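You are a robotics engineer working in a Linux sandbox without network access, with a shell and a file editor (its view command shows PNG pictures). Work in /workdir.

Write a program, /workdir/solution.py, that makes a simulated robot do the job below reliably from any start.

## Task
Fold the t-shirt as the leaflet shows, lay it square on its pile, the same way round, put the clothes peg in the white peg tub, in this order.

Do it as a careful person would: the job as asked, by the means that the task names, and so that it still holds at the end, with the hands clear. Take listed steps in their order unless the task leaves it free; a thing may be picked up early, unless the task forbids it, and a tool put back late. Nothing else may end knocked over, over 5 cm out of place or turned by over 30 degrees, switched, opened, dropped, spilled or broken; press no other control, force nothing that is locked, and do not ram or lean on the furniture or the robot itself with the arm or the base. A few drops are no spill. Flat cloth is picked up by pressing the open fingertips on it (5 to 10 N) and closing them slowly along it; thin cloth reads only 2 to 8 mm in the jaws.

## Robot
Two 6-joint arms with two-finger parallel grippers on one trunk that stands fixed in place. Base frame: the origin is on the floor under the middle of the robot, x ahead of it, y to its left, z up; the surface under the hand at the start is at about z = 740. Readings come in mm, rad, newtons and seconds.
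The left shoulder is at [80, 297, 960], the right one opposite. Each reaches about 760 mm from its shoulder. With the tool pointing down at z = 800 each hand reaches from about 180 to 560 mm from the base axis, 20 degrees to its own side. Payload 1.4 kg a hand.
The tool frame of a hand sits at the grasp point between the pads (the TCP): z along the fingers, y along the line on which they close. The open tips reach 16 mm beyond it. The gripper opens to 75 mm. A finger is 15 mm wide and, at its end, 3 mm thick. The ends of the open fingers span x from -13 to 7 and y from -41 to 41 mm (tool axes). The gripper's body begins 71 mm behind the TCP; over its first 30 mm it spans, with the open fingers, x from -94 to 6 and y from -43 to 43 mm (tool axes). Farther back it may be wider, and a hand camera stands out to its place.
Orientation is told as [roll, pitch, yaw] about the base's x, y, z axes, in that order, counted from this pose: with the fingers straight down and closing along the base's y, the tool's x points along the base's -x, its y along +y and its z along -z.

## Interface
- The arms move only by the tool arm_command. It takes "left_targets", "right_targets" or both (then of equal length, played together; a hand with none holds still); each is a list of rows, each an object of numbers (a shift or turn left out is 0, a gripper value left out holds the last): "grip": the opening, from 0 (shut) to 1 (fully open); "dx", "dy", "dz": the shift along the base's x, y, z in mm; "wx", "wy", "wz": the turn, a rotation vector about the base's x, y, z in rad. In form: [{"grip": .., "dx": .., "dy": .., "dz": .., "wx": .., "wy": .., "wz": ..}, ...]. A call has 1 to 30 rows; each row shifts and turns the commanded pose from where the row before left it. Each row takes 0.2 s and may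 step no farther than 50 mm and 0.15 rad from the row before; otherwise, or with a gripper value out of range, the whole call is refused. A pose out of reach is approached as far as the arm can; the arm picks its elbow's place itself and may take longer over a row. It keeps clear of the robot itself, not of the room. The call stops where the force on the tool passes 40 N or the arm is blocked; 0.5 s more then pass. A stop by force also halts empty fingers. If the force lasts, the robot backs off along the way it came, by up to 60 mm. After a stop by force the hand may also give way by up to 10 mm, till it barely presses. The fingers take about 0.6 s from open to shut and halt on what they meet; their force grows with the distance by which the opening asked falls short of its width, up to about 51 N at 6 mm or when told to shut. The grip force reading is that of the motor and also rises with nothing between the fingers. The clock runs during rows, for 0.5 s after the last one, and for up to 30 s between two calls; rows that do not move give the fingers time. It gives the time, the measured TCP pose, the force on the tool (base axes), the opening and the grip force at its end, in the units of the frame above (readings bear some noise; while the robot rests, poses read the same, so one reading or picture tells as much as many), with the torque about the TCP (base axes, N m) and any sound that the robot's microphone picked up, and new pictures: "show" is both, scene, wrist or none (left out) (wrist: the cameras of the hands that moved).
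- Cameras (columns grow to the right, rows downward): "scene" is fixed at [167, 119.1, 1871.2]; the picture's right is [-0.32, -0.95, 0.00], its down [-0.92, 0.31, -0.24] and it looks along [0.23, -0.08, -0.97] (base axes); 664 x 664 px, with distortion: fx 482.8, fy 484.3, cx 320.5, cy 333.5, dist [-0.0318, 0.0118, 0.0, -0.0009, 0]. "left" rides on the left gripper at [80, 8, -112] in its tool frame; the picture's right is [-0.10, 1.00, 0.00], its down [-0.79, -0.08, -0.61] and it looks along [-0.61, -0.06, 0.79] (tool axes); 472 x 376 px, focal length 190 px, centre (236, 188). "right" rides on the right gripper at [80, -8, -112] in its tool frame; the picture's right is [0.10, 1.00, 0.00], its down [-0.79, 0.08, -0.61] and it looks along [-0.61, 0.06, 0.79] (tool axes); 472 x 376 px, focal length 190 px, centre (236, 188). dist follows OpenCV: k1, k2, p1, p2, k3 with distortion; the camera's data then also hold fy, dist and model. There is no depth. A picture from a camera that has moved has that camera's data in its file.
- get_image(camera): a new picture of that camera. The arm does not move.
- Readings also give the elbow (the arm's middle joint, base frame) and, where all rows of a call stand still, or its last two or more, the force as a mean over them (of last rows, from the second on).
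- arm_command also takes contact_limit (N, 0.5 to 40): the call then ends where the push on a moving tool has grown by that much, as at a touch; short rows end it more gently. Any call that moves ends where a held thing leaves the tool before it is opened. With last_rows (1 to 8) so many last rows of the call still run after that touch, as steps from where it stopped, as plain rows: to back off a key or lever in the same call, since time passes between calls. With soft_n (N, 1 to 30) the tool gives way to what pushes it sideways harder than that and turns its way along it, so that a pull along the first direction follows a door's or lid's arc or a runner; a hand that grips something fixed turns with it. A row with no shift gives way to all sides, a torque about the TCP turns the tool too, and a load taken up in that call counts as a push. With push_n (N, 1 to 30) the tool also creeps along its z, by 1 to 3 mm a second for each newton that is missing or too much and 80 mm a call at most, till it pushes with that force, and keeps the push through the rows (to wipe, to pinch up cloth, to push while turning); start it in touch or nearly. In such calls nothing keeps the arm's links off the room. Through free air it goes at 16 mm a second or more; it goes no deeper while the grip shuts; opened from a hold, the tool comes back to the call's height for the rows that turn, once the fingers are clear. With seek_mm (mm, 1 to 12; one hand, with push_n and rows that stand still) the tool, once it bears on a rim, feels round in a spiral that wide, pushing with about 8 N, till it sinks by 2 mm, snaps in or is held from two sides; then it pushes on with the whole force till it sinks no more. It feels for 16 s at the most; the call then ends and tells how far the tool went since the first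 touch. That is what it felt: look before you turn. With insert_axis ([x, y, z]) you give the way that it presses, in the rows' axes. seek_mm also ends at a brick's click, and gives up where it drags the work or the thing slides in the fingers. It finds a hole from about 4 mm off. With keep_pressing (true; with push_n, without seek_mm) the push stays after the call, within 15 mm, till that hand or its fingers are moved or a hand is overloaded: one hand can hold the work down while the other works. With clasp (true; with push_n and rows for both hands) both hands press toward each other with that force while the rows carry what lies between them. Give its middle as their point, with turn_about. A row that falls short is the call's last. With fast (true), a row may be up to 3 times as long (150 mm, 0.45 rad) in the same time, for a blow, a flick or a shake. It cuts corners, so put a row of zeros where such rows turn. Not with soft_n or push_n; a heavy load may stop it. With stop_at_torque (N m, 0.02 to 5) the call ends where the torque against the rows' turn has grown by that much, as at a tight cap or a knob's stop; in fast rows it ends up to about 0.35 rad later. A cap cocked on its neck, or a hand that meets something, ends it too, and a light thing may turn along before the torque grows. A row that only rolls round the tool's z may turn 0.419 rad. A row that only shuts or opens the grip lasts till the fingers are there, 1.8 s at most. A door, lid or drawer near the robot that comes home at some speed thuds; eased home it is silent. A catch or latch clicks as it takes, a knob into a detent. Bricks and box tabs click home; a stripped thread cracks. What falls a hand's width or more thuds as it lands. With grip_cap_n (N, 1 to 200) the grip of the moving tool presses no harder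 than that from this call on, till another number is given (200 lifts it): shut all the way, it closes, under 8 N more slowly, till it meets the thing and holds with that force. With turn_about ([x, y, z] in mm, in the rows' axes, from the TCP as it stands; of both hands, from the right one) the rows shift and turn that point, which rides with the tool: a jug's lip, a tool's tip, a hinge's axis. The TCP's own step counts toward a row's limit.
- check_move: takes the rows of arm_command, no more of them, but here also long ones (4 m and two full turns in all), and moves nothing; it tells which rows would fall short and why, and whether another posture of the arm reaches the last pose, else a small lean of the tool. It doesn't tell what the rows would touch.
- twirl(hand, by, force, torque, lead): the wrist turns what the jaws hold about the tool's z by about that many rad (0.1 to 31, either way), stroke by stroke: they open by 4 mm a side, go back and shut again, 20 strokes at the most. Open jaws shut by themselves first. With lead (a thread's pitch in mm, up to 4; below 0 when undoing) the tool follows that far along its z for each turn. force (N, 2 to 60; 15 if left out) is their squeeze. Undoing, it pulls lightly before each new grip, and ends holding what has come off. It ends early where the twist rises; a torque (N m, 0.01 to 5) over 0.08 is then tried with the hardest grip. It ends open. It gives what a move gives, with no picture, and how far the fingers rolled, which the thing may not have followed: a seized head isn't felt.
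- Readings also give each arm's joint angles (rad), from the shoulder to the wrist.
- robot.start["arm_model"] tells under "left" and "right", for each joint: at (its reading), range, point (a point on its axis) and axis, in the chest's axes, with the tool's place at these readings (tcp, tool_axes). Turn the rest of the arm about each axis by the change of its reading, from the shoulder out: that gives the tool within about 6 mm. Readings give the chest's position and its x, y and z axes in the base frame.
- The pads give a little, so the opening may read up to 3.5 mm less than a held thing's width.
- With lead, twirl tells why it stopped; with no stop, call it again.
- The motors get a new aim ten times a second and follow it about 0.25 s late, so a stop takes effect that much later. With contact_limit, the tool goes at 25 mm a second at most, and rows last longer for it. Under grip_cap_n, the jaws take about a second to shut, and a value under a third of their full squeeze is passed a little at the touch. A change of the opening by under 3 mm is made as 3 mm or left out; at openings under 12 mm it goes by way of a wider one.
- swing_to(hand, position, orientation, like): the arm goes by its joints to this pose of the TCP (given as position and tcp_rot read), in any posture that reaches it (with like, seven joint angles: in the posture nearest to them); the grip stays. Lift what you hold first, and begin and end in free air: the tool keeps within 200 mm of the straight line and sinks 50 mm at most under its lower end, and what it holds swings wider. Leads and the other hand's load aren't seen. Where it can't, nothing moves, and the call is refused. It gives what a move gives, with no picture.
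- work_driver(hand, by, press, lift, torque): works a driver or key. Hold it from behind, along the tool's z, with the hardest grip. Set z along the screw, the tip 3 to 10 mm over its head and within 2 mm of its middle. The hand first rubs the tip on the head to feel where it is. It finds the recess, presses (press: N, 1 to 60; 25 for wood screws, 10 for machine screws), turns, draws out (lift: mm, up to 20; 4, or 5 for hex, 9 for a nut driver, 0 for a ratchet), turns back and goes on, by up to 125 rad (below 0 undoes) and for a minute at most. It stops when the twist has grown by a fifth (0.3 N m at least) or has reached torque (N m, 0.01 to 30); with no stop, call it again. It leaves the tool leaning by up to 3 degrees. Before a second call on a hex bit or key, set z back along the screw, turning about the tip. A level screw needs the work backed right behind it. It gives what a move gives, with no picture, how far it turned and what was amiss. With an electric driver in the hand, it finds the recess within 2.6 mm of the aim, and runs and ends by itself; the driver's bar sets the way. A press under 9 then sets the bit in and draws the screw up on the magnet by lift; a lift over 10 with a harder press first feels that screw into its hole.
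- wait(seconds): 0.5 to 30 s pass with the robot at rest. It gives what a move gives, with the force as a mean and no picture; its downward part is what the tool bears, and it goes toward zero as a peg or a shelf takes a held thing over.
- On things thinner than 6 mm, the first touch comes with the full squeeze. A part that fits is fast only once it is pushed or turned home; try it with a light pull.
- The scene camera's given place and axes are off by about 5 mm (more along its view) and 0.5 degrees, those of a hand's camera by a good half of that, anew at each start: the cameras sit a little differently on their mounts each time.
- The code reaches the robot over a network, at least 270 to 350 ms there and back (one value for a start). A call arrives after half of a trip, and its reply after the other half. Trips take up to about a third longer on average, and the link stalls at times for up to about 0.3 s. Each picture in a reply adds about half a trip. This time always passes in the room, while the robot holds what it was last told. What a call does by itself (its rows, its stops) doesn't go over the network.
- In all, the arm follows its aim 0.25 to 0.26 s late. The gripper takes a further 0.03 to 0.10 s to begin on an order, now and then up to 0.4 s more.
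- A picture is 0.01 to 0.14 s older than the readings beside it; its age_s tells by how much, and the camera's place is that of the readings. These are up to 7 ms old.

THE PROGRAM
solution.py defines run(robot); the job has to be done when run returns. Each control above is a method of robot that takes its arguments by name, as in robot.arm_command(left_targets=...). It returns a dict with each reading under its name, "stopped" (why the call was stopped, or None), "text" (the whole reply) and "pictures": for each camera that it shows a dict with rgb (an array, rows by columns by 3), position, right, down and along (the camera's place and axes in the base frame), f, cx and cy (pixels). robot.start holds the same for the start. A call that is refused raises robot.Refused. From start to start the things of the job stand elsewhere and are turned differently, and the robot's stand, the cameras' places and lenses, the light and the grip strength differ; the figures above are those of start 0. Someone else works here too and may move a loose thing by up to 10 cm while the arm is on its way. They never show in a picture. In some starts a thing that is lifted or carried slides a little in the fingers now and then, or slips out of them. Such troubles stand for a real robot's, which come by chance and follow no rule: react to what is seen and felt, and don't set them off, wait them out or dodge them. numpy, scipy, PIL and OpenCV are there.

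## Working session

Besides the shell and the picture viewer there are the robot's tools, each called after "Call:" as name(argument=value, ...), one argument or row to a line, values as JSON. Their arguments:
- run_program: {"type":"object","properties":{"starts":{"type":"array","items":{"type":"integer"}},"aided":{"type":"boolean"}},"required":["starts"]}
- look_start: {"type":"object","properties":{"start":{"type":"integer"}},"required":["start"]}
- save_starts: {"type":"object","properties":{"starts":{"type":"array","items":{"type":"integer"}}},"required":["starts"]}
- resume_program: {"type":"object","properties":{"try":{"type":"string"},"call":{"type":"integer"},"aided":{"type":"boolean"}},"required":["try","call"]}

Start 0 reads:
t: 0.0
left_position: [365.4, 246.6, 950.9]
left_tcp_rot: [0.016, -0.01, -0.005]
left_contact_force: [0.8, 0.7, 0.3]
left_ft_torque: [-0.02, -0.04, 0.0]
left_gripper_width: 74.9
left_gripper_force: 0.1
left_joint angles: [0.161, 0.309, 0.0, 1.581, 1.244, 1.587, 0.155]
left_elbow: [159.1, 283.9, 1210.9]
right_position: [280.9, -433.8, 1008.0]
right_tcp_rot: [-0.006, 0.016, -0.015]
right_contact_force: [0.2, 0.8, 0.9]
right_ft_torque: [0.01, 0.04, -0.02]
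right_gripper_width: 74.9
right_gripper_force: 0.1
right_joint angles: [-0.463, 0.11, 0.0, 1.6, 1.443, 1.583, -0.447]
right_elbow: [104.1, -321.9, 1221.8]
chest position: [0.0, 0.0, 960.0]
chest axes: [[1.0, 0.0, 0.0], [0.0, 1.0, 0.0], [0.0, 0.0, 1.0]]
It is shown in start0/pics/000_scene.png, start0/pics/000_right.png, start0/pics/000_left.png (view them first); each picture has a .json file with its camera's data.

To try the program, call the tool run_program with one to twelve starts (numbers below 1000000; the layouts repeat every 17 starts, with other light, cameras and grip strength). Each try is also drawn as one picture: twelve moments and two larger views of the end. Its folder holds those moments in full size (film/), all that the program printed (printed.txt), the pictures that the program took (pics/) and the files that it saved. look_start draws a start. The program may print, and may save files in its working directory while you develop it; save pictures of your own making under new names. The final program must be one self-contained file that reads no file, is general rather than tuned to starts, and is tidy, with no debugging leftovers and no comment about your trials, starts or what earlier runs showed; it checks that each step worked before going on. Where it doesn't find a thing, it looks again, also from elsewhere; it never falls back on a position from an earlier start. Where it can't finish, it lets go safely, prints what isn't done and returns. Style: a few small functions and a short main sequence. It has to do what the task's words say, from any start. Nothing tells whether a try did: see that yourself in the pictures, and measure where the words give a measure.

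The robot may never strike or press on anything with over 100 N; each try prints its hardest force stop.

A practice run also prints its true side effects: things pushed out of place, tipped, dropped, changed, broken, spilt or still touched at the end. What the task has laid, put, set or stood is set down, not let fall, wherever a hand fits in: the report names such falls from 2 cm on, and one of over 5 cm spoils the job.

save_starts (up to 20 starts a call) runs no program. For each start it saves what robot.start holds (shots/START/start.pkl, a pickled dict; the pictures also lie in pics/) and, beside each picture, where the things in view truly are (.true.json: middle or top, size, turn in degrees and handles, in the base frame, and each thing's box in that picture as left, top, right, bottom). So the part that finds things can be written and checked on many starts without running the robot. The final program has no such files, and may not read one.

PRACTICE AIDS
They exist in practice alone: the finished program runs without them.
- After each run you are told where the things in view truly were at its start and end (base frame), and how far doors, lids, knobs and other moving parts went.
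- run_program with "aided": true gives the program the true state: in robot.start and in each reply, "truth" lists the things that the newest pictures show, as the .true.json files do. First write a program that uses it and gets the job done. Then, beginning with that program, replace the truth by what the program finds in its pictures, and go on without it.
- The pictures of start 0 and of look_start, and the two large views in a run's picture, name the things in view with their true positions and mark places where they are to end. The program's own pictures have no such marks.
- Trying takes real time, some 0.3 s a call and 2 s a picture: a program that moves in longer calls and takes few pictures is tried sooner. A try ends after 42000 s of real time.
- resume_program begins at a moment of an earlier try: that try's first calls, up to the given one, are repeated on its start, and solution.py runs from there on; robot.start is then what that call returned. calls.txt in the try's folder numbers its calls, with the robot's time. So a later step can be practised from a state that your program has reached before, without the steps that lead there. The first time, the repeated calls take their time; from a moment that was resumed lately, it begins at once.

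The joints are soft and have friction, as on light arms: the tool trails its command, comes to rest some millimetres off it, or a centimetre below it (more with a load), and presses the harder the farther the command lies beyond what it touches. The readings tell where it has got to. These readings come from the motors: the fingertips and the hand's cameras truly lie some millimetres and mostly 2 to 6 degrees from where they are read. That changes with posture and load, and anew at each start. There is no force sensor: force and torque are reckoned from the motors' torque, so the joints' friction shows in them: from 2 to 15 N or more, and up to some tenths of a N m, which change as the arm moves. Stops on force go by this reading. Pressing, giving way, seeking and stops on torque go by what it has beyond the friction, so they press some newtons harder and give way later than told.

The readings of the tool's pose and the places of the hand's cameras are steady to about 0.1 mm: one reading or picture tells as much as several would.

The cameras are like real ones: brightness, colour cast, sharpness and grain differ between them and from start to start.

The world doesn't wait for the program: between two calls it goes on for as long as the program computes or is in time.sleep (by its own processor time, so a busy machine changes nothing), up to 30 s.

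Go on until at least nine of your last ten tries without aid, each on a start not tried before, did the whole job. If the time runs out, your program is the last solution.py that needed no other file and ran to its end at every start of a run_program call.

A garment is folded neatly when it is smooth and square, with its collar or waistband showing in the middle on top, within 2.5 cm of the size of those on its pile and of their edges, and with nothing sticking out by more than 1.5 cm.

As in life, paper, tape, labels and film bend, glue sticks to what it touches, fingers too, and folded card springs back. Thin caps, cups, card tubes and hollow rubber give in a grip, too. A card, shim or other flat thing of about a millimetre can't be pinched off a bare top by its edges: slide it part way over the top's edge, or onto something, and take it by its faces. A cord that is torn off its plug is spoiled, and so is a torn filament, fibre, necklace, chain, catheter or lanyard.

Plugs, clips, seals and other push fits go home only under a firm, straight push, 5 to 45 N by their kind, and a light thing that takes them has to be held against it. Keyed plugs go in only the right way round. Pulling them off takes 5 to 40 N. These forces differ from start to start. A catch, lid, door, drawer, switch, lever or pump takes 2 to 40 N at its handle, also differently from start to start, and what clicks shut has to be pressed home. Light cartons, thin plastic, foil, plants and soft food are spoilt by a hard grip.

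```bash
cd /workdir; ls -laR . | head -50; cat start0/pics/*.json; nproc; free -g; python3 -V
```

```text
.:
total 16
drwxr-xr-x  4 agent agent 4096 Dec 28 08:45 .
drwxr-xr-x 22 root  root  4096 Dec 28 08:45 ..
drwxr-xr-x  2 agent agent 4096 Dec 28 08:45 pics
drwxr-xr-x  3 agent agent 4096 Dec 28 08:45 start0

./pics:
total 8
drwxr-xr-x 2 agent agent 4096 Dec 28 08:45 .
drwxr-xr-x 4 agent agent 4096 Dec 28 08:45 ..

./start0:
total 12
drwxr-xr-x 3 agent agent 4096 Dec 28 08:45 .
drwxr-xr-x 4 agent agent 4096 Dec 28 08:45 ..
drwxr-xr-x 2 agent agent 4096 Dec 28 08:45 pics

./start0/pics:
total 1072
drwxr-xr-x 2 agent agent   4096 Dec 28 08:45 .
drwxr-xr-x 3 agent agent   4096 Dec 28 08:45 ..
-rw-r--r-- 1 agent agent    196 Jan  1  1970 000_left.json
-rw-r--r-- 1 agent agent 263491 Jan  1  1970 000_left.png
-rw-r--r-- 1 agent agent    195 Jan  1  1970 000_right.json
-rw-r--r-- 1 agent agent 236913 Jan  1  1970 000_right.png
-rw-r--r-- 1 agent agent    273 Jan  1  1970 000_scene.json
-rw-r--r-- 1 agent agent 569606 Jan  1  1970 000_scene.png
{"position": [284.4, 253.4, 1061.9], "right": [0.1006, 0.9948, 0.0159], "down": [0.7803, -0.0889, 0.619], "along": [0.6171, -0.0499, -0.7852], "f": 189.9, "cx": 236.0, "cy": 188.0, "age_s": 0.025}{"position": [202.8, -440.1, 1120.7], "right": [-0.0833, 0.9965, -0.0035], "down": [0.798, 0.0688, 0.5988], "along": [0.597, 0.0471, -0.8009], "f": 189.9, "cx": 236.0, "cy": 188.0, "age_s": 0.04}{"position": [167.0, 119.1, 1871.2], "right": [-0.3167, -0.9485, 0.0], "down": [-0.9202, 0.3073, -0.2423], "along": [0.2298, -0.0767, -0.9702], "f": 482.8, "cx": 320.5, "cy": 333.5, "fy": 484.3, "dist": [-0.0318, 0.0118, 0.0, -0.0009, 0], "model": "radial", "age_s": 0.045}2
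               total        used        free      shared  buff/cache   available
Mem:               3           0           3           0           0           3
Swap:              0           0           0
Python 3.13.15
```

View /workdir/start0/pics/000_scene.png

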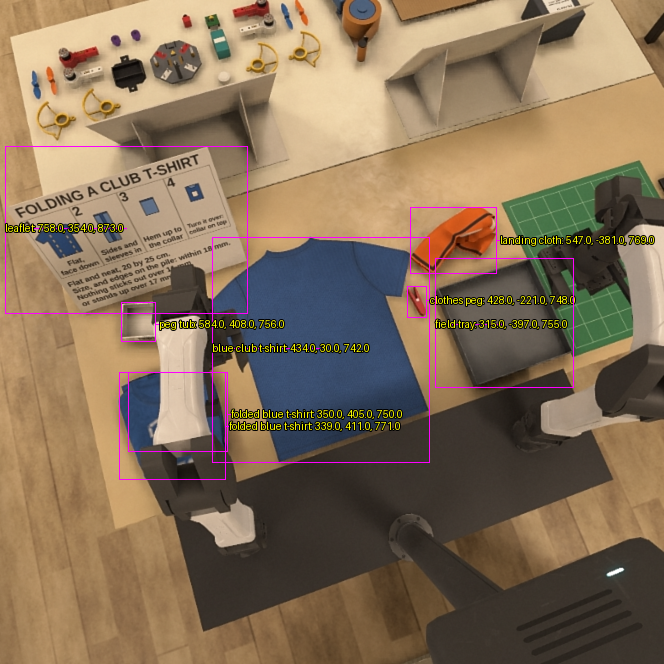

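View /workdir/start0/pics/000_right.png

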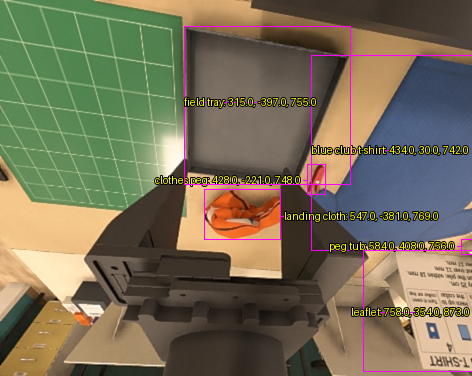

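View /workdir/start0/pics/000_left.png

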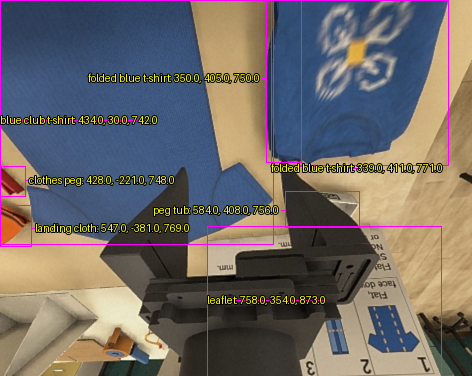

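Call:
save_starts(
  starts=[0,1,2,3,4,5,6,7,8,9,10,11,12,13,14,15,16],
)

```text
shots/0: start.pkl, pics/000_scene.true.json, pics/000_right.true.json, pics/000_left.true.json
shots/1: start.pkl, pics/000_scene.true.json, pics/000_right.true.json, pics/000_left.true.json
shots/2: start.pkl, pics/000_scene.true.json, pics/000_right.true.json, pics/000_left.true.json
shots/3: start.pkl, pics/000_scene.true.json, pics/000_right.true.json, pics/000_left.true.json
shots/4: start.pkl, pics/000_scene.true.json, pics/000_right.true.json, pics/000_left.true.json
shots/5: start.pkl, pics/000_scene.true.json, pics/000_right.true.json, pics/000_left.true.json
shots/6: start.pkl, pics/000_scene.true.json, pics/000_right.true.json, pics/000_left.true.json
shots/7: start.pkl, pics/000_scene.true.json, pics/000_right.true.json, pics/000_left.true.json
shots/8: start.pkl, pics/000_scene.true.json, pics/000_right.true.json, pics/000_left.true.json
shots/9: start.pkl, pics/000_scene.true.json, pics/000_right.true.json, pics/000_left.true.json
shots/10: start.pkl, pics/000_scene.true.json, pics/000_right.true.json, pics/000_left.true.json
shots/11: start.pkl, pics/000_scene.true.json, pics/000_right.true.json, pics/000_left.true.json
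shots/12: start.pkl, pics/000_scene.true.json, pics/000_right.true.json, pics/000_left.true.json
shots/13: start.pkl, pics/000_scene.true.json, pics/000_right.true.json, pics/000_left.true.json
shots/14: start.pkl, pics/000_scene.true.json, pics/000_right.true.json, pics/000_left.true.json
shots/15: start.pkl, pics/000_scene.true.json, pics/000_right.true.json, pics/000_left.true.json
shots/16: start.pkl, pics/000_scene.true.json, pics/000_right.true.json, pics/000_left.true.json
```

```bash
cd /workdir; ls shots/0 shots/0/pics; cat shots/0/pics/000_scene.true.json; echo; python3 -c "
import pickle
d=pickle.load(open('shots/0/start.pkl','rb'))
for k,v in d.items():
    if k=='pictures':
        for c,p in v.items(): print(c,{a:(b.shape if a=='rgb' else b) for a,b in p.items()})
    else: print(k,':',v)
"
pip list 2>/dev/null
```

```text
shots/0:
pics
start.pkl

shots/0/pics:
000_left.json
000_left.png
000_left.true.json
000_right.json
000_right.png
000_right.true.json
000_scene.json
000_scene.png
000_scene.true.json
{"time_s": 0.0, "things": [{"name": "blue club t-shirt", "centre": [434.0, 30.0, 742.0], "corners": [[561.0, 305.0, 743.0], [174.0, 212.0, 743.0], [174.0, -152.0, 742.0], [561.0, -245.0, 743.0]], "top_z": 747.0, "own_corners": [[174.0, -152.0, 742.0], [174.0, 212.0, 743.0], [561.0, 305.0, 743.0], [561.0, -245.0, 743.0]], "lies_open": 1.0, "neck": [658.0, 30.0, 742.0], "box": [212, 237, 429, 462]}, {"name": "clothes peg", "centre": [428.0, -221.0, 748.0], "size": [74.0, 21.0, 16.0], "yaw": 5.0, "tilt": 0, "foot_top_z": [740.0, 756.0], "box": [407, 286, 426, 317]}, {"name": "folded blue t-shirt", "centre": [339.0, 411.0, 771.0], "size": [215.0, 244.0, 21.0], "yaw": -88.0, "tilt": 0, "foot_top_z": [761.0, 781.0], "box": [119, 372, 225, 479]}, {"name": "folded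 blue t-shirt", "centre": [350.0, 405.0, 750.0], "size": [215.0, 244.0, 21.0], "yaw": -90.0, "tilt": 0, "foot_top_z": [738.0, 762.0], "box": [128, 372, 227, 451]}, {"name": "field tray", "centre": [315.0, -397.0, 755.0], "size": [248.0, 248.0, 30.0], "yaw": -90.0, "tilt": 0, "foot_top_z": [740.0, 770.0], "box": [435, 258, 573, 387]}, {"name": "peg tub", "centre": [584.0, 408.0, 756.0], "size": [125.0, 85.0, 32.0], "yaw": -105.0, "tilt": 0, "foot_top_z": [740.0, 772.0], "box": [121, 302, 155, 341]}, {"name": "landing cloth", "centre": [547.0, -381.0, 769.0], "corners": [[537.0, -242.0, 765.0], [485.0, -270.0, 754.0], [523.0, -464.0, 773.0], [595.0, -457.0, 776.0]], "top_z": 819.0, "own_corners": [[525.0, -363.0, 767.0], [570.0, -483.0, 745.0], [479.0, -280.0, 766.0], [564.0, -322.0, 740.0]], "lies_open": 0.16, "box": [410, 207, 496, 273]}, {"name": "leaflet", "centre": [758.0, 354.0, 873.0], "size": [420.0, 193.0, 265.0], "yaw": -90.0, "tilt": 0, "foot_top_z": [740.0, 1005.0], "box": [5, 146, 247, 313]}]}
stopped : None
text : t: 0.0
left_position: [365.4, 246.6, 950.9]
left_tcp_rot: [0.016, -0.01, -0.005]
left_contact_force: [0.8, 0.7, 0.3]
left_ft_torque: [-0.02, -0.04, 0.0]
left_gripper_width: 74.9
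left_gripper_force: 0.1
left_joint angles: [0.161, 0.309, 0.0, 1.581, 1.244, 1.587, 0.155]
left_elbow: [159.1, 283.9, 1210.9]
right_position: [280.9, -433.8, 1008.0]
right_tcp_rot: [-0.006, 0.016, -0.015]
right_contact_force: [0.2, 0.8, 0.9]
right_ft_torque: [0.01, 0.04, -0.02]
right_gripper_width: 74.9
right_gripper_force: 0.1
right_joint angles: [-0.463, 0.11, 0.0, 1.6, 1.443, 1.583, -0.447]
right_elbow: [104.1, -321.9, 1221.8]
chest position: [0.0, 0.0, 960.0]
chest axes: [[1.0, 0.0, 0.0], [0.0, 1.0, 0.0], [0.0, 0.0, 1.0]]
t : 0.0
left_position : [365.4, 246.6, 950.9]
left_tcp_rot : [0.016, -0.01, -0.005]
left_contact_force : [0.8, 0.7, 0.3]
left_ft_torque : [-0.02, -0.04, 0.0]
left_gripper_width : 74.9
left_gripper_force : 0.1
left_joint angles : [0.161, 0.309, 0.0, 1.581, 1.244, 1.587, 0.155]
left_elbow : [159.1, 283.9, 1210.9]
right_position : [280.9, -433.8, 1008.0]
right_tcp_rot : [-0.006, 0.016, -0.015]
right_contact_force : [0.2, 0.8, 0.9]
right_ft_torque : [0.01, 0.04, -0.02]
right_gripper_width : 74.9
right_gripper_force : 0.1
right_joint angles : [-0.463, 0.11, 0.0, 1.6, 1.443, 1.583, -0.447]
right_elbow : [104.1, -321.9, 1221.8]
chest position : [0.0, 0.0, 960.0]
chest axes : [[1.0, 0.0, 0.0], [0.0, 1.0, 0.0], [0.0, 0.0, 1.0]]
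scene {'position': array([ 167. ,  119.1, 1871.2]), 'right': array([-0.3167, -0.9485,  0.    ]), 'down': array([-0.9202,  0.3073, -0.2423]), 'along': array([ 0.2298, -0.0767, -0.9702]), 'f': 482.8, 'cx': 320.5, 'cy': 333.5, 'fy': 484.3, 'dist': array([-0.0318,  0.0118,  0.    , -0.0009,  0.    ]), 'model': 'radial', 'age_s': 0.045, 'rgb': (664, 664, 3)}
right {'position': array([ 202.8, -440.1, 1120.7]), 'right': array([-0.0833,  0.9965, -0.0035]), 'down': array([0.798 , 0.0688, 0.5988]), 'along': array([ 0.597 ,  0.0471, -0.8009]), 'f': 189.9, 'cx': 236.0, 'cy': 188.0, 'age_s': 0.04, 'rgb': (376, 472, 3)}
left {'position': array([ 284.4,  253.4, 1061.9]), 'right': array([0.1006, 0.9948, 0.0159]), 'down': array([ 0.7803, -0.0889,  0.619 ]), 'along': array([ 0.6171, -0.0499, -0.7852]), 'f': 189.9, 'cx': 236.0, 'cy': 188.0, 'age_s': 0.025, 'rgb': (376, 472, 3)}
arm_model : {'left': {'at': [0.16005, 0.30892, 0.0, 1.58092, 1.24442, 1.58703, 0.15568], 'range': [[-2.58309, 3.01942], [-1.53589, 2.05949], [0.0, 0.0], [0.03491, 3.05433], [-1.53589, 1.53589], [0.03491, 3.10669], [-2.05949, 2.05949]], 'point': [[60.0, 300.0, -40.9], [79.7, 296.8, 0.0], [79.7, 296.8, 0.0], [159.0, 284.0, 251.5], [407.2, 243.9, 231.6], [446.8, 237.5, 157.9], [408.1, 244.4, 122.3]], 'axis': [[0.0, 0.0, -1.0], [0.1594, 0.9872, 0.0], [0.0, 0.0, 0.0], [0.1594, 0.9872, 0.0], [0.1594, 0.9872, 0.0], [0.9872, -0.1594, 0.0073], [-0.0098, -0.0149, 0.9998]], 'slides': [False, False, False, False, False, False, False], 'tcp': [365.4, 246.5, -9.1], 'tool_axes': [[-0.9999, 0.0044, -0.0097], [0.0043, 0.9999, 0.0149], [0.0098, 0.0149, -0.9998]]}, 'right': {'at': [-0.46269, 0.10996, 0.0, 1.60082, 1.44339, 1.58249, -0.4475], 'range': [[-2.58309, 3.01942], [-1.53589, 2.05949], [0.0, 0.0], [0.03491, 3.05433], [-1.53589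, 1.53589], [0.03491, 3.10669], [-2.05949, 2.05949]], 'point': [[60.0, -300.0, -40.9], [77.9, -308.9, 0.0], [77.9, -308.9, 0.0], [103.8, -321.8, 262.4], [328.4, -433.9, 287.6], [362.9, -451.1, 213.1], [327.0, -433.6, 178.3]], 'axis': [[0.0, 0.0, 1.0], [0.4463, 0.8949, 0.0], [0.0, 0.0, 0.0], [0.4463, 0.8949, 0.0], [0.4463, 0.8949, 0.0], [-0.8948, 0.4463, 0.0126], [-0.0165, -0.0049, -0.9999]], 'slides': [False, False, False, False, False, False, False], 'tcp': [280.9, -433.6, 48.1], 'tool_axes': [[-0.9998, 0.0151, 0.0164], [0.015, 0.9999, -0.0051], [-0.0165, -0.0049, -0.9999]]}}
```

```bash
cd /workdir; mkdir -p v; python3 -c "
import cv2,numpy as np
for k,ids in enumerate([range(0,6),range(6,12),range(12,17)]):
    ims=[cv2.imread(f'shots/{i}/pics/000_scene.png') for i in ids]
    for im,i in zip(ims,ids): cv2.putText(im,str(i),(10,30),0,1,(0,0,255),2)
    while len(ims)<6: ims.append(ims[0]*0)
    cv2.imwrite(f'v/m{k}.png',np.vstack([np.hstack(ims[:3]),np.hstack(ims[3:])]))
im=cv2.imread('shots/0/pics/000_scene.png')
cv2.imwrite('v/leaf.png',cv2.resize(im[140:320,0:260],None,fx=5,fy=5,interpolation=cv2.INTER_CUBIC))
"
```

```text
(no output)
```

View /workdir/v/leaf.png

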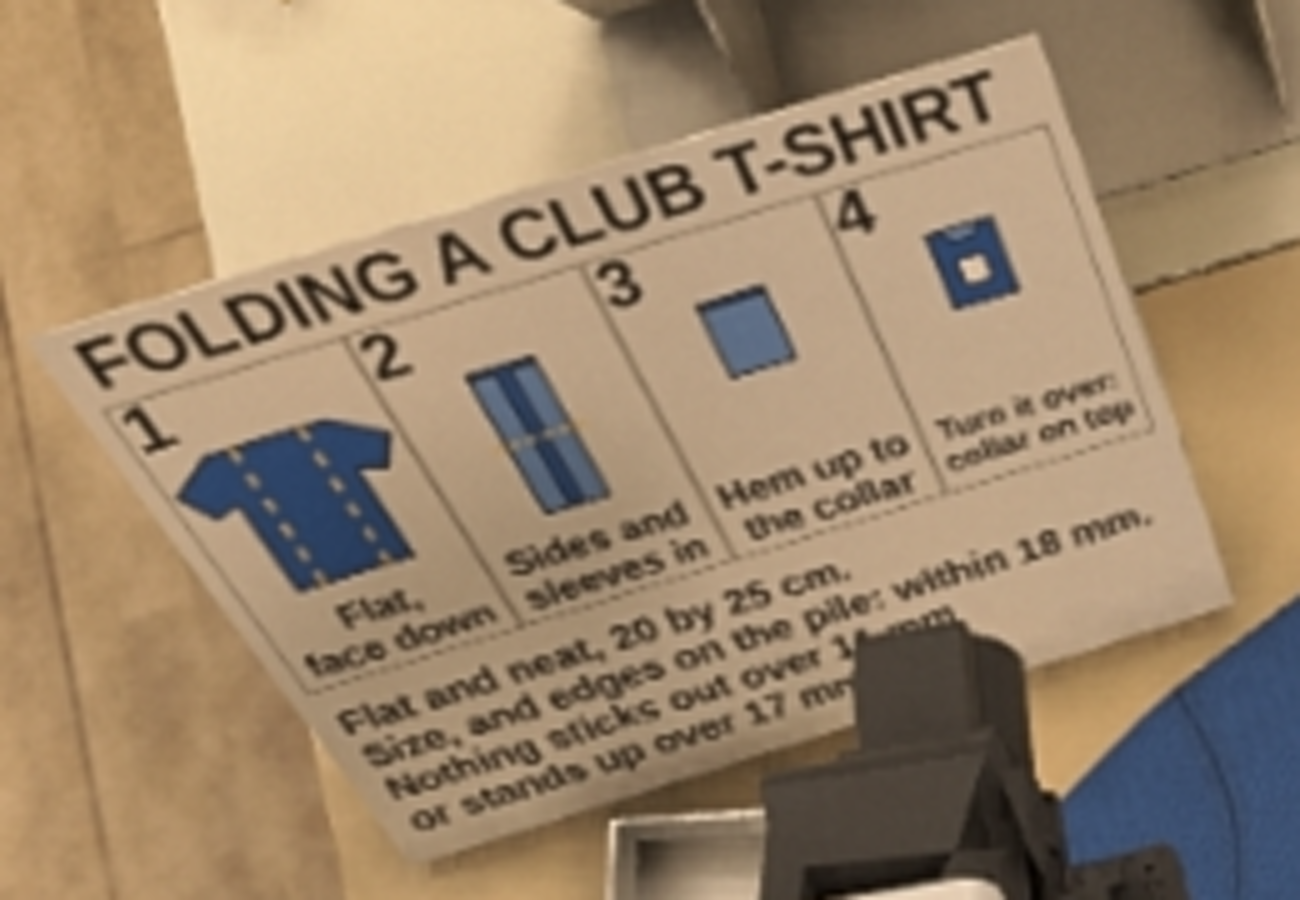

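View /workdir/v/m0.png

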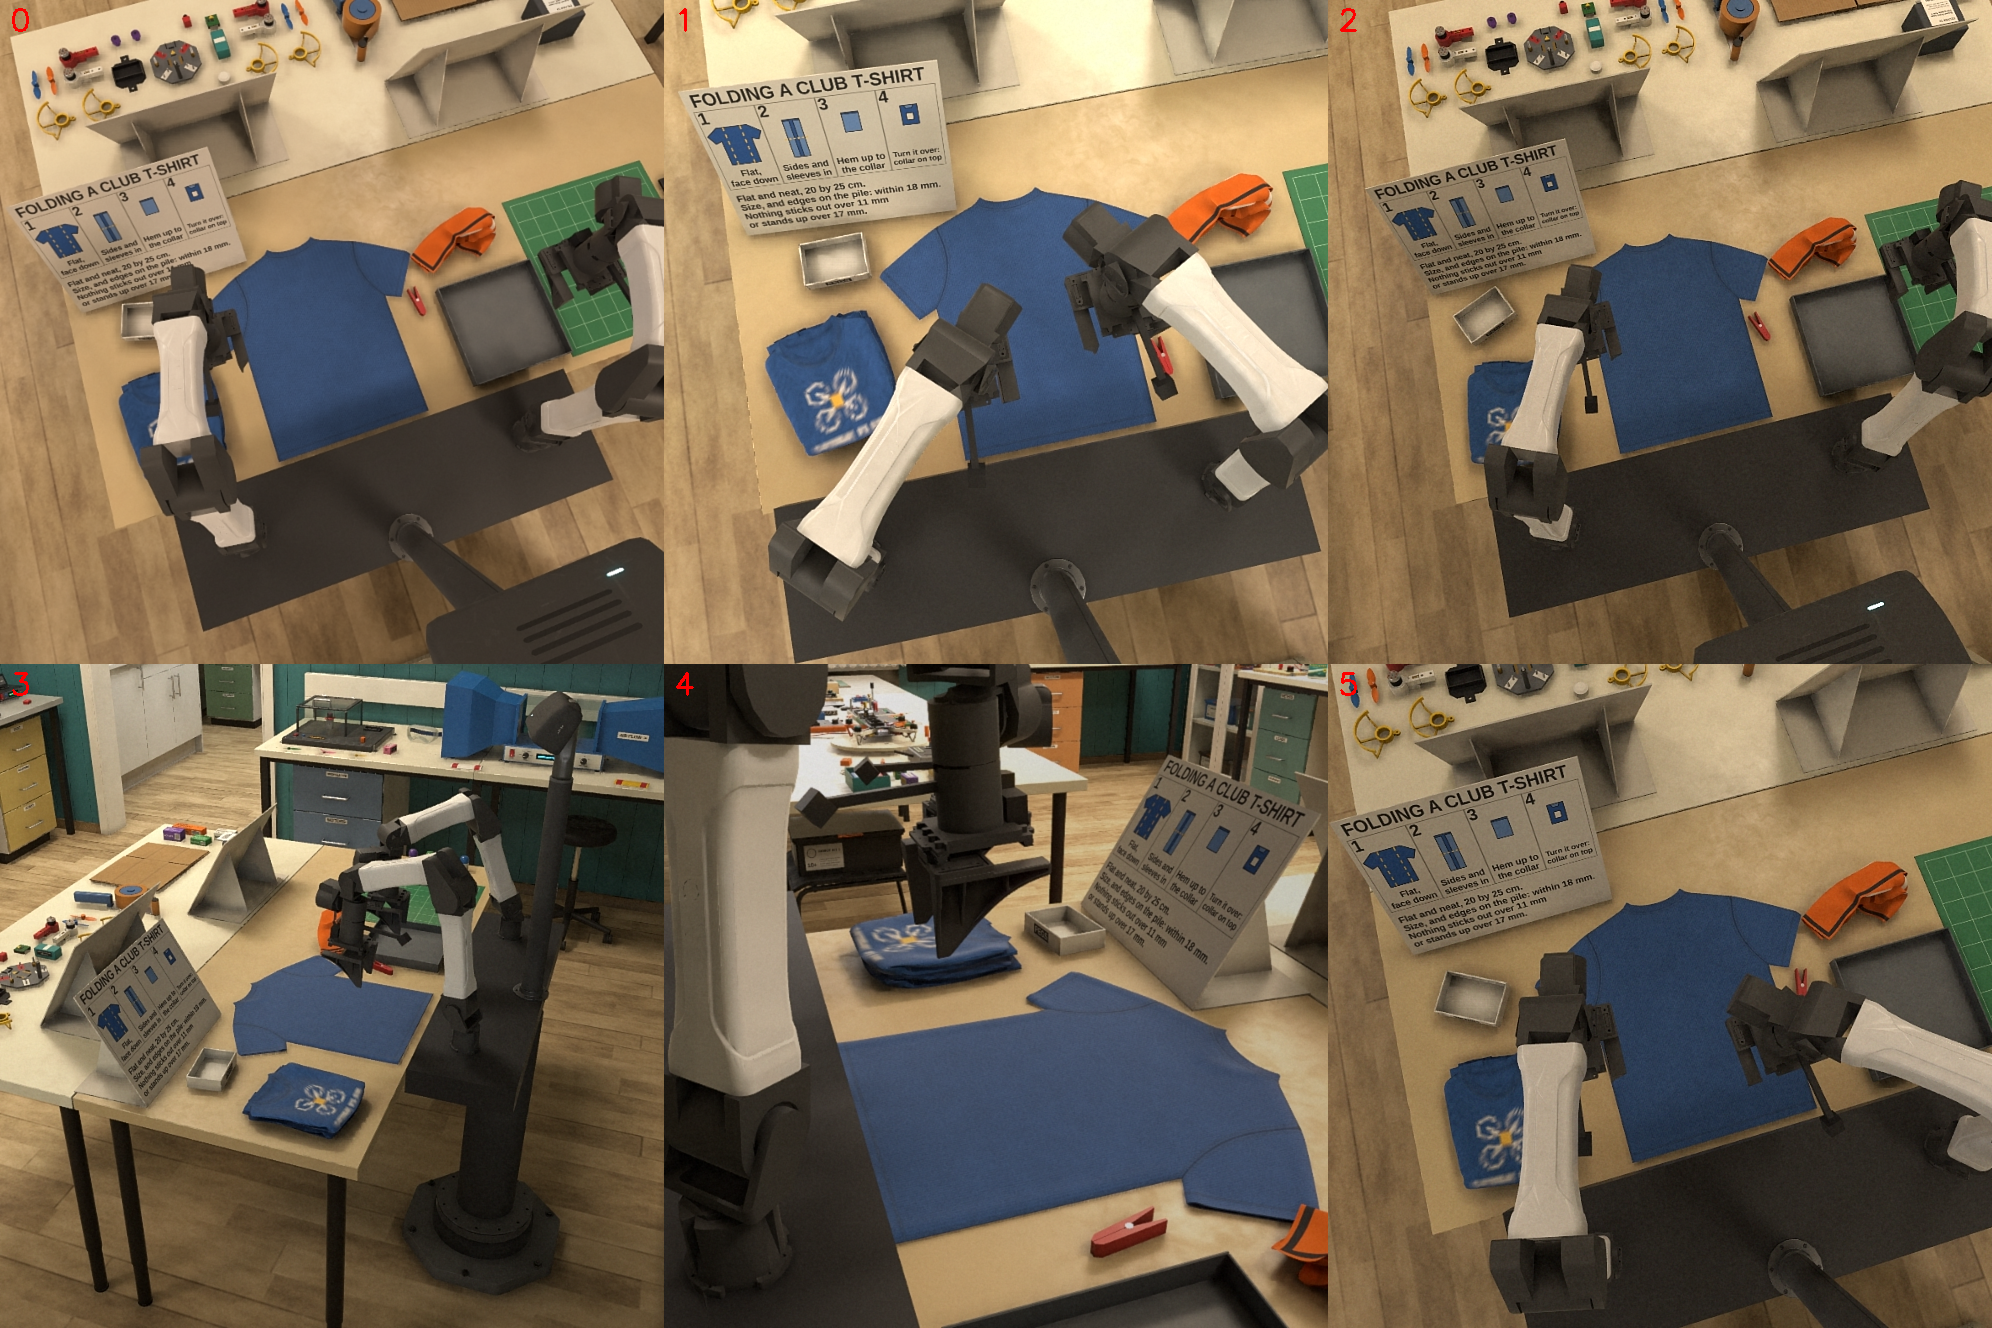

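View /workdir/v/m1.png

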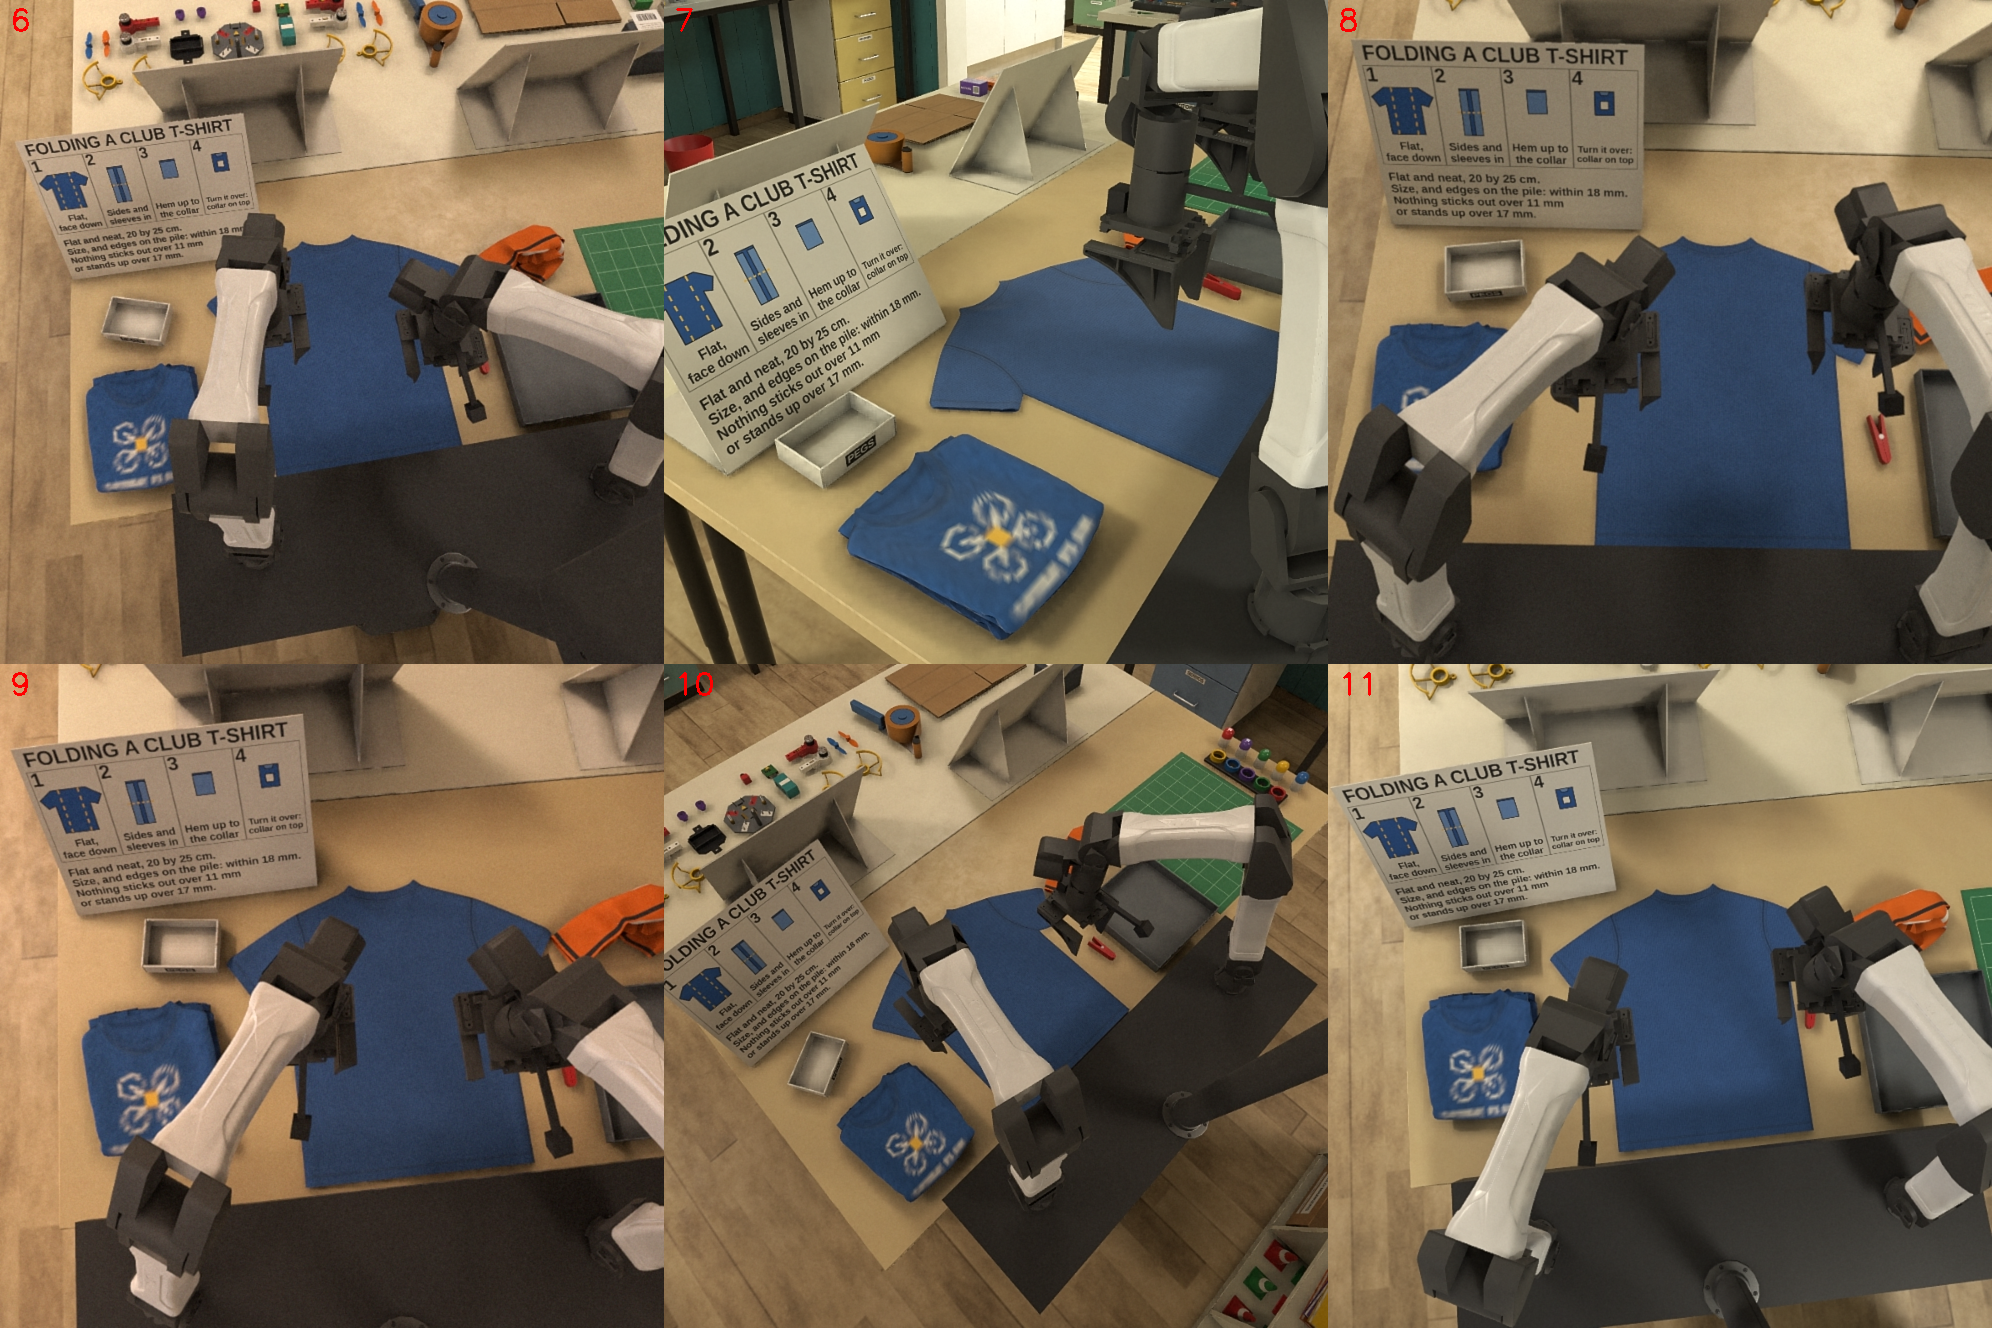

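View /workdir/v/m2.png

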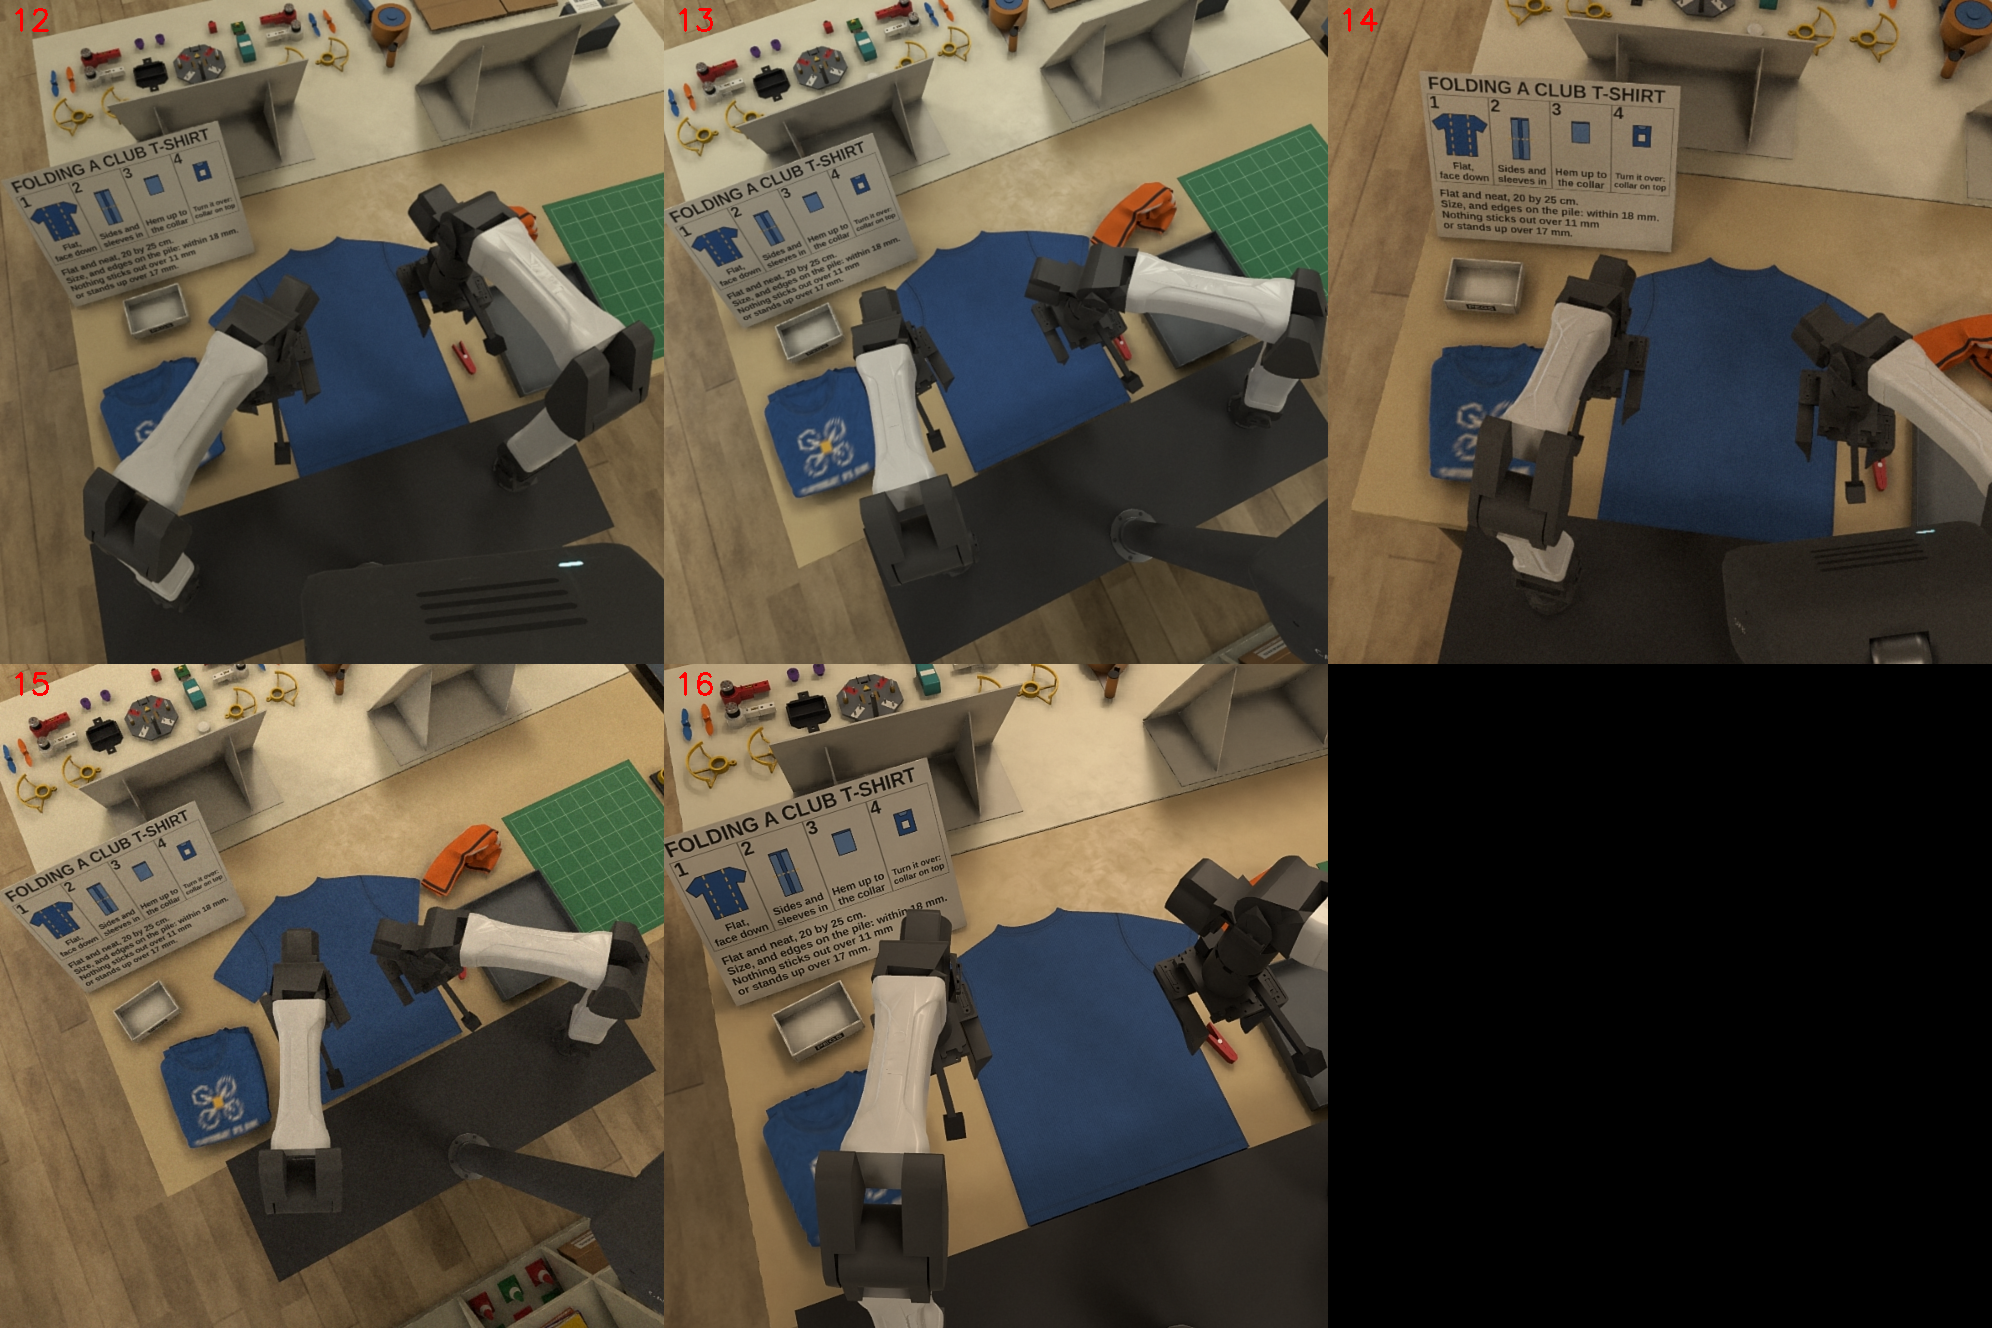

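```bash
cd /workdir; python3 -c "
import pickle,json,glob,numpy as np
for i in range(17):
    d=pickle.load(open(f'shots/{i}/start.pkl','rb'))
    th={}
    for f in glob.glob(f'shots/{i}/pics/*.true.json'):
        for t in json.load(open(f))['things']:
            th[(t['name'],t['centre'][2] if 'folded' in t['name'] else 0)]=t
    s=d['pictures']['scene']
    print(i,'cam',s['position'],s['f'],s['rgb'].shape,'L',d['left_position'],'R',d['right_position'],'base',d['arm_model']['left']['point'][0],d['chest position'])
    for k in sorted(th):
        t=th[k]
        if 'club' in k[0]: print('    shirt',t['centre'],t['own_corners'],t['neck'])
        elif k[0] in('landing cloth','field tray','leaflet'): print('    ',k[0],t['centre'],t.get('yaw'),end=';')
        else: print('    ',k[0][:8],t['centre'],t.get('size'),t.get('yaw'),end=';')
    print()
"; python3 -c "
import numpy,scipy,cv2,PIL;print(numpy.__version__,scipy.__version__,cv2.__version__,PIL.__version__)"; python3 -c "import matplotlib"; python3 -c "import mujoco"; which gcc g++
```

```text
0 cam [ 167.   119.1 1871.2] 482.8 (664, 664, 3) L [365.4, 246.6, 950.9] R [280.9, -433.8, 1008.0] base [60.0, 300.0, -40.9] [0.0, 0.0, 960.0]
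    shirt [434.0, 30.0, 742.0] [[174.0, -152.0, 742.0], [174.0, 212.0, 743.0], [561.0, 305.0, 743.0], [561.0, -245.0, 743.0]] [658.0, 30.0, 742.0]
     clothes  [428.0, -221.0, 748.0] [74.0, 21.0, 16.0] 5.0;     field tray [315.0, -397.0, 755.0] -90.0;     folded b [350.0, 405.0, 750.0] [215.0, 244.0, 21.0] -90.0;     folded b [339.0, 411.0, 771.0] [215.0, 244.0, 21.0] -88.0;     landing cloth [547.0, -381.0, 769.0] None;     leaflet [758.0, 354.0, 873.0] -90.0;     peg tub [584.0, 408.0, 756.0] [125.0, 85.0, 32.0] -105.0;
1 cam [ 201.    63.5 1844.7] 583.3 (664, 664, 3) L [259.4, 80.3, 1014.9] R [299.8, -143.6, 1017.4] base [60.0, 300.0, -40.9] [0.1, -0.0, 960.0]
    shirt [434.0, -70.0, 742.0] [[174.0, -252.0, 742.0], [174.0, 112.0, 743.0], [561.0, 205.0, 743.0], [561.0, -345.0, 743.0]] [658.0, -70.0, 742.0]
     clothes  [291.0, -291.0, 748.0] [74.0, 21.0, 16.0] 9.0;     field tray [315.0, -497.0, 755.0] -90.0;     folded b [377.0, 328.0, 750.0] [215.0, 244.0, 21.0] -79.0;     folded b [363.0, 326.0, 771.0] [215.0, 244.0, 21.0] -76.0;2.3.5 1.16.1 4.12.0 12.3.0Traceback (most recent call last):
  File "<string>", line 15, in <module>
    else: print('    ',k[0][:8],t['centre'],t.get('size'),t.get('yaw'),end=';')
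                                ~^^^^^^^^^^
KeyError: 'centre'
Traceback (most recent call last):
  File "<string>", line 1, in <module>
    import matplotlib
ModuleNotFoundError: No module named 'matplotlib'
which: no gcc in (/usr/local/sbin:/usr/local/bin:/usr/sbin:/usr/bin:/sbin:/bin)
which: no g++ in (/usr/local/sbin:/usr/local/bin:/usr/sbin:/usr/bin:/sbin:/bin)
```

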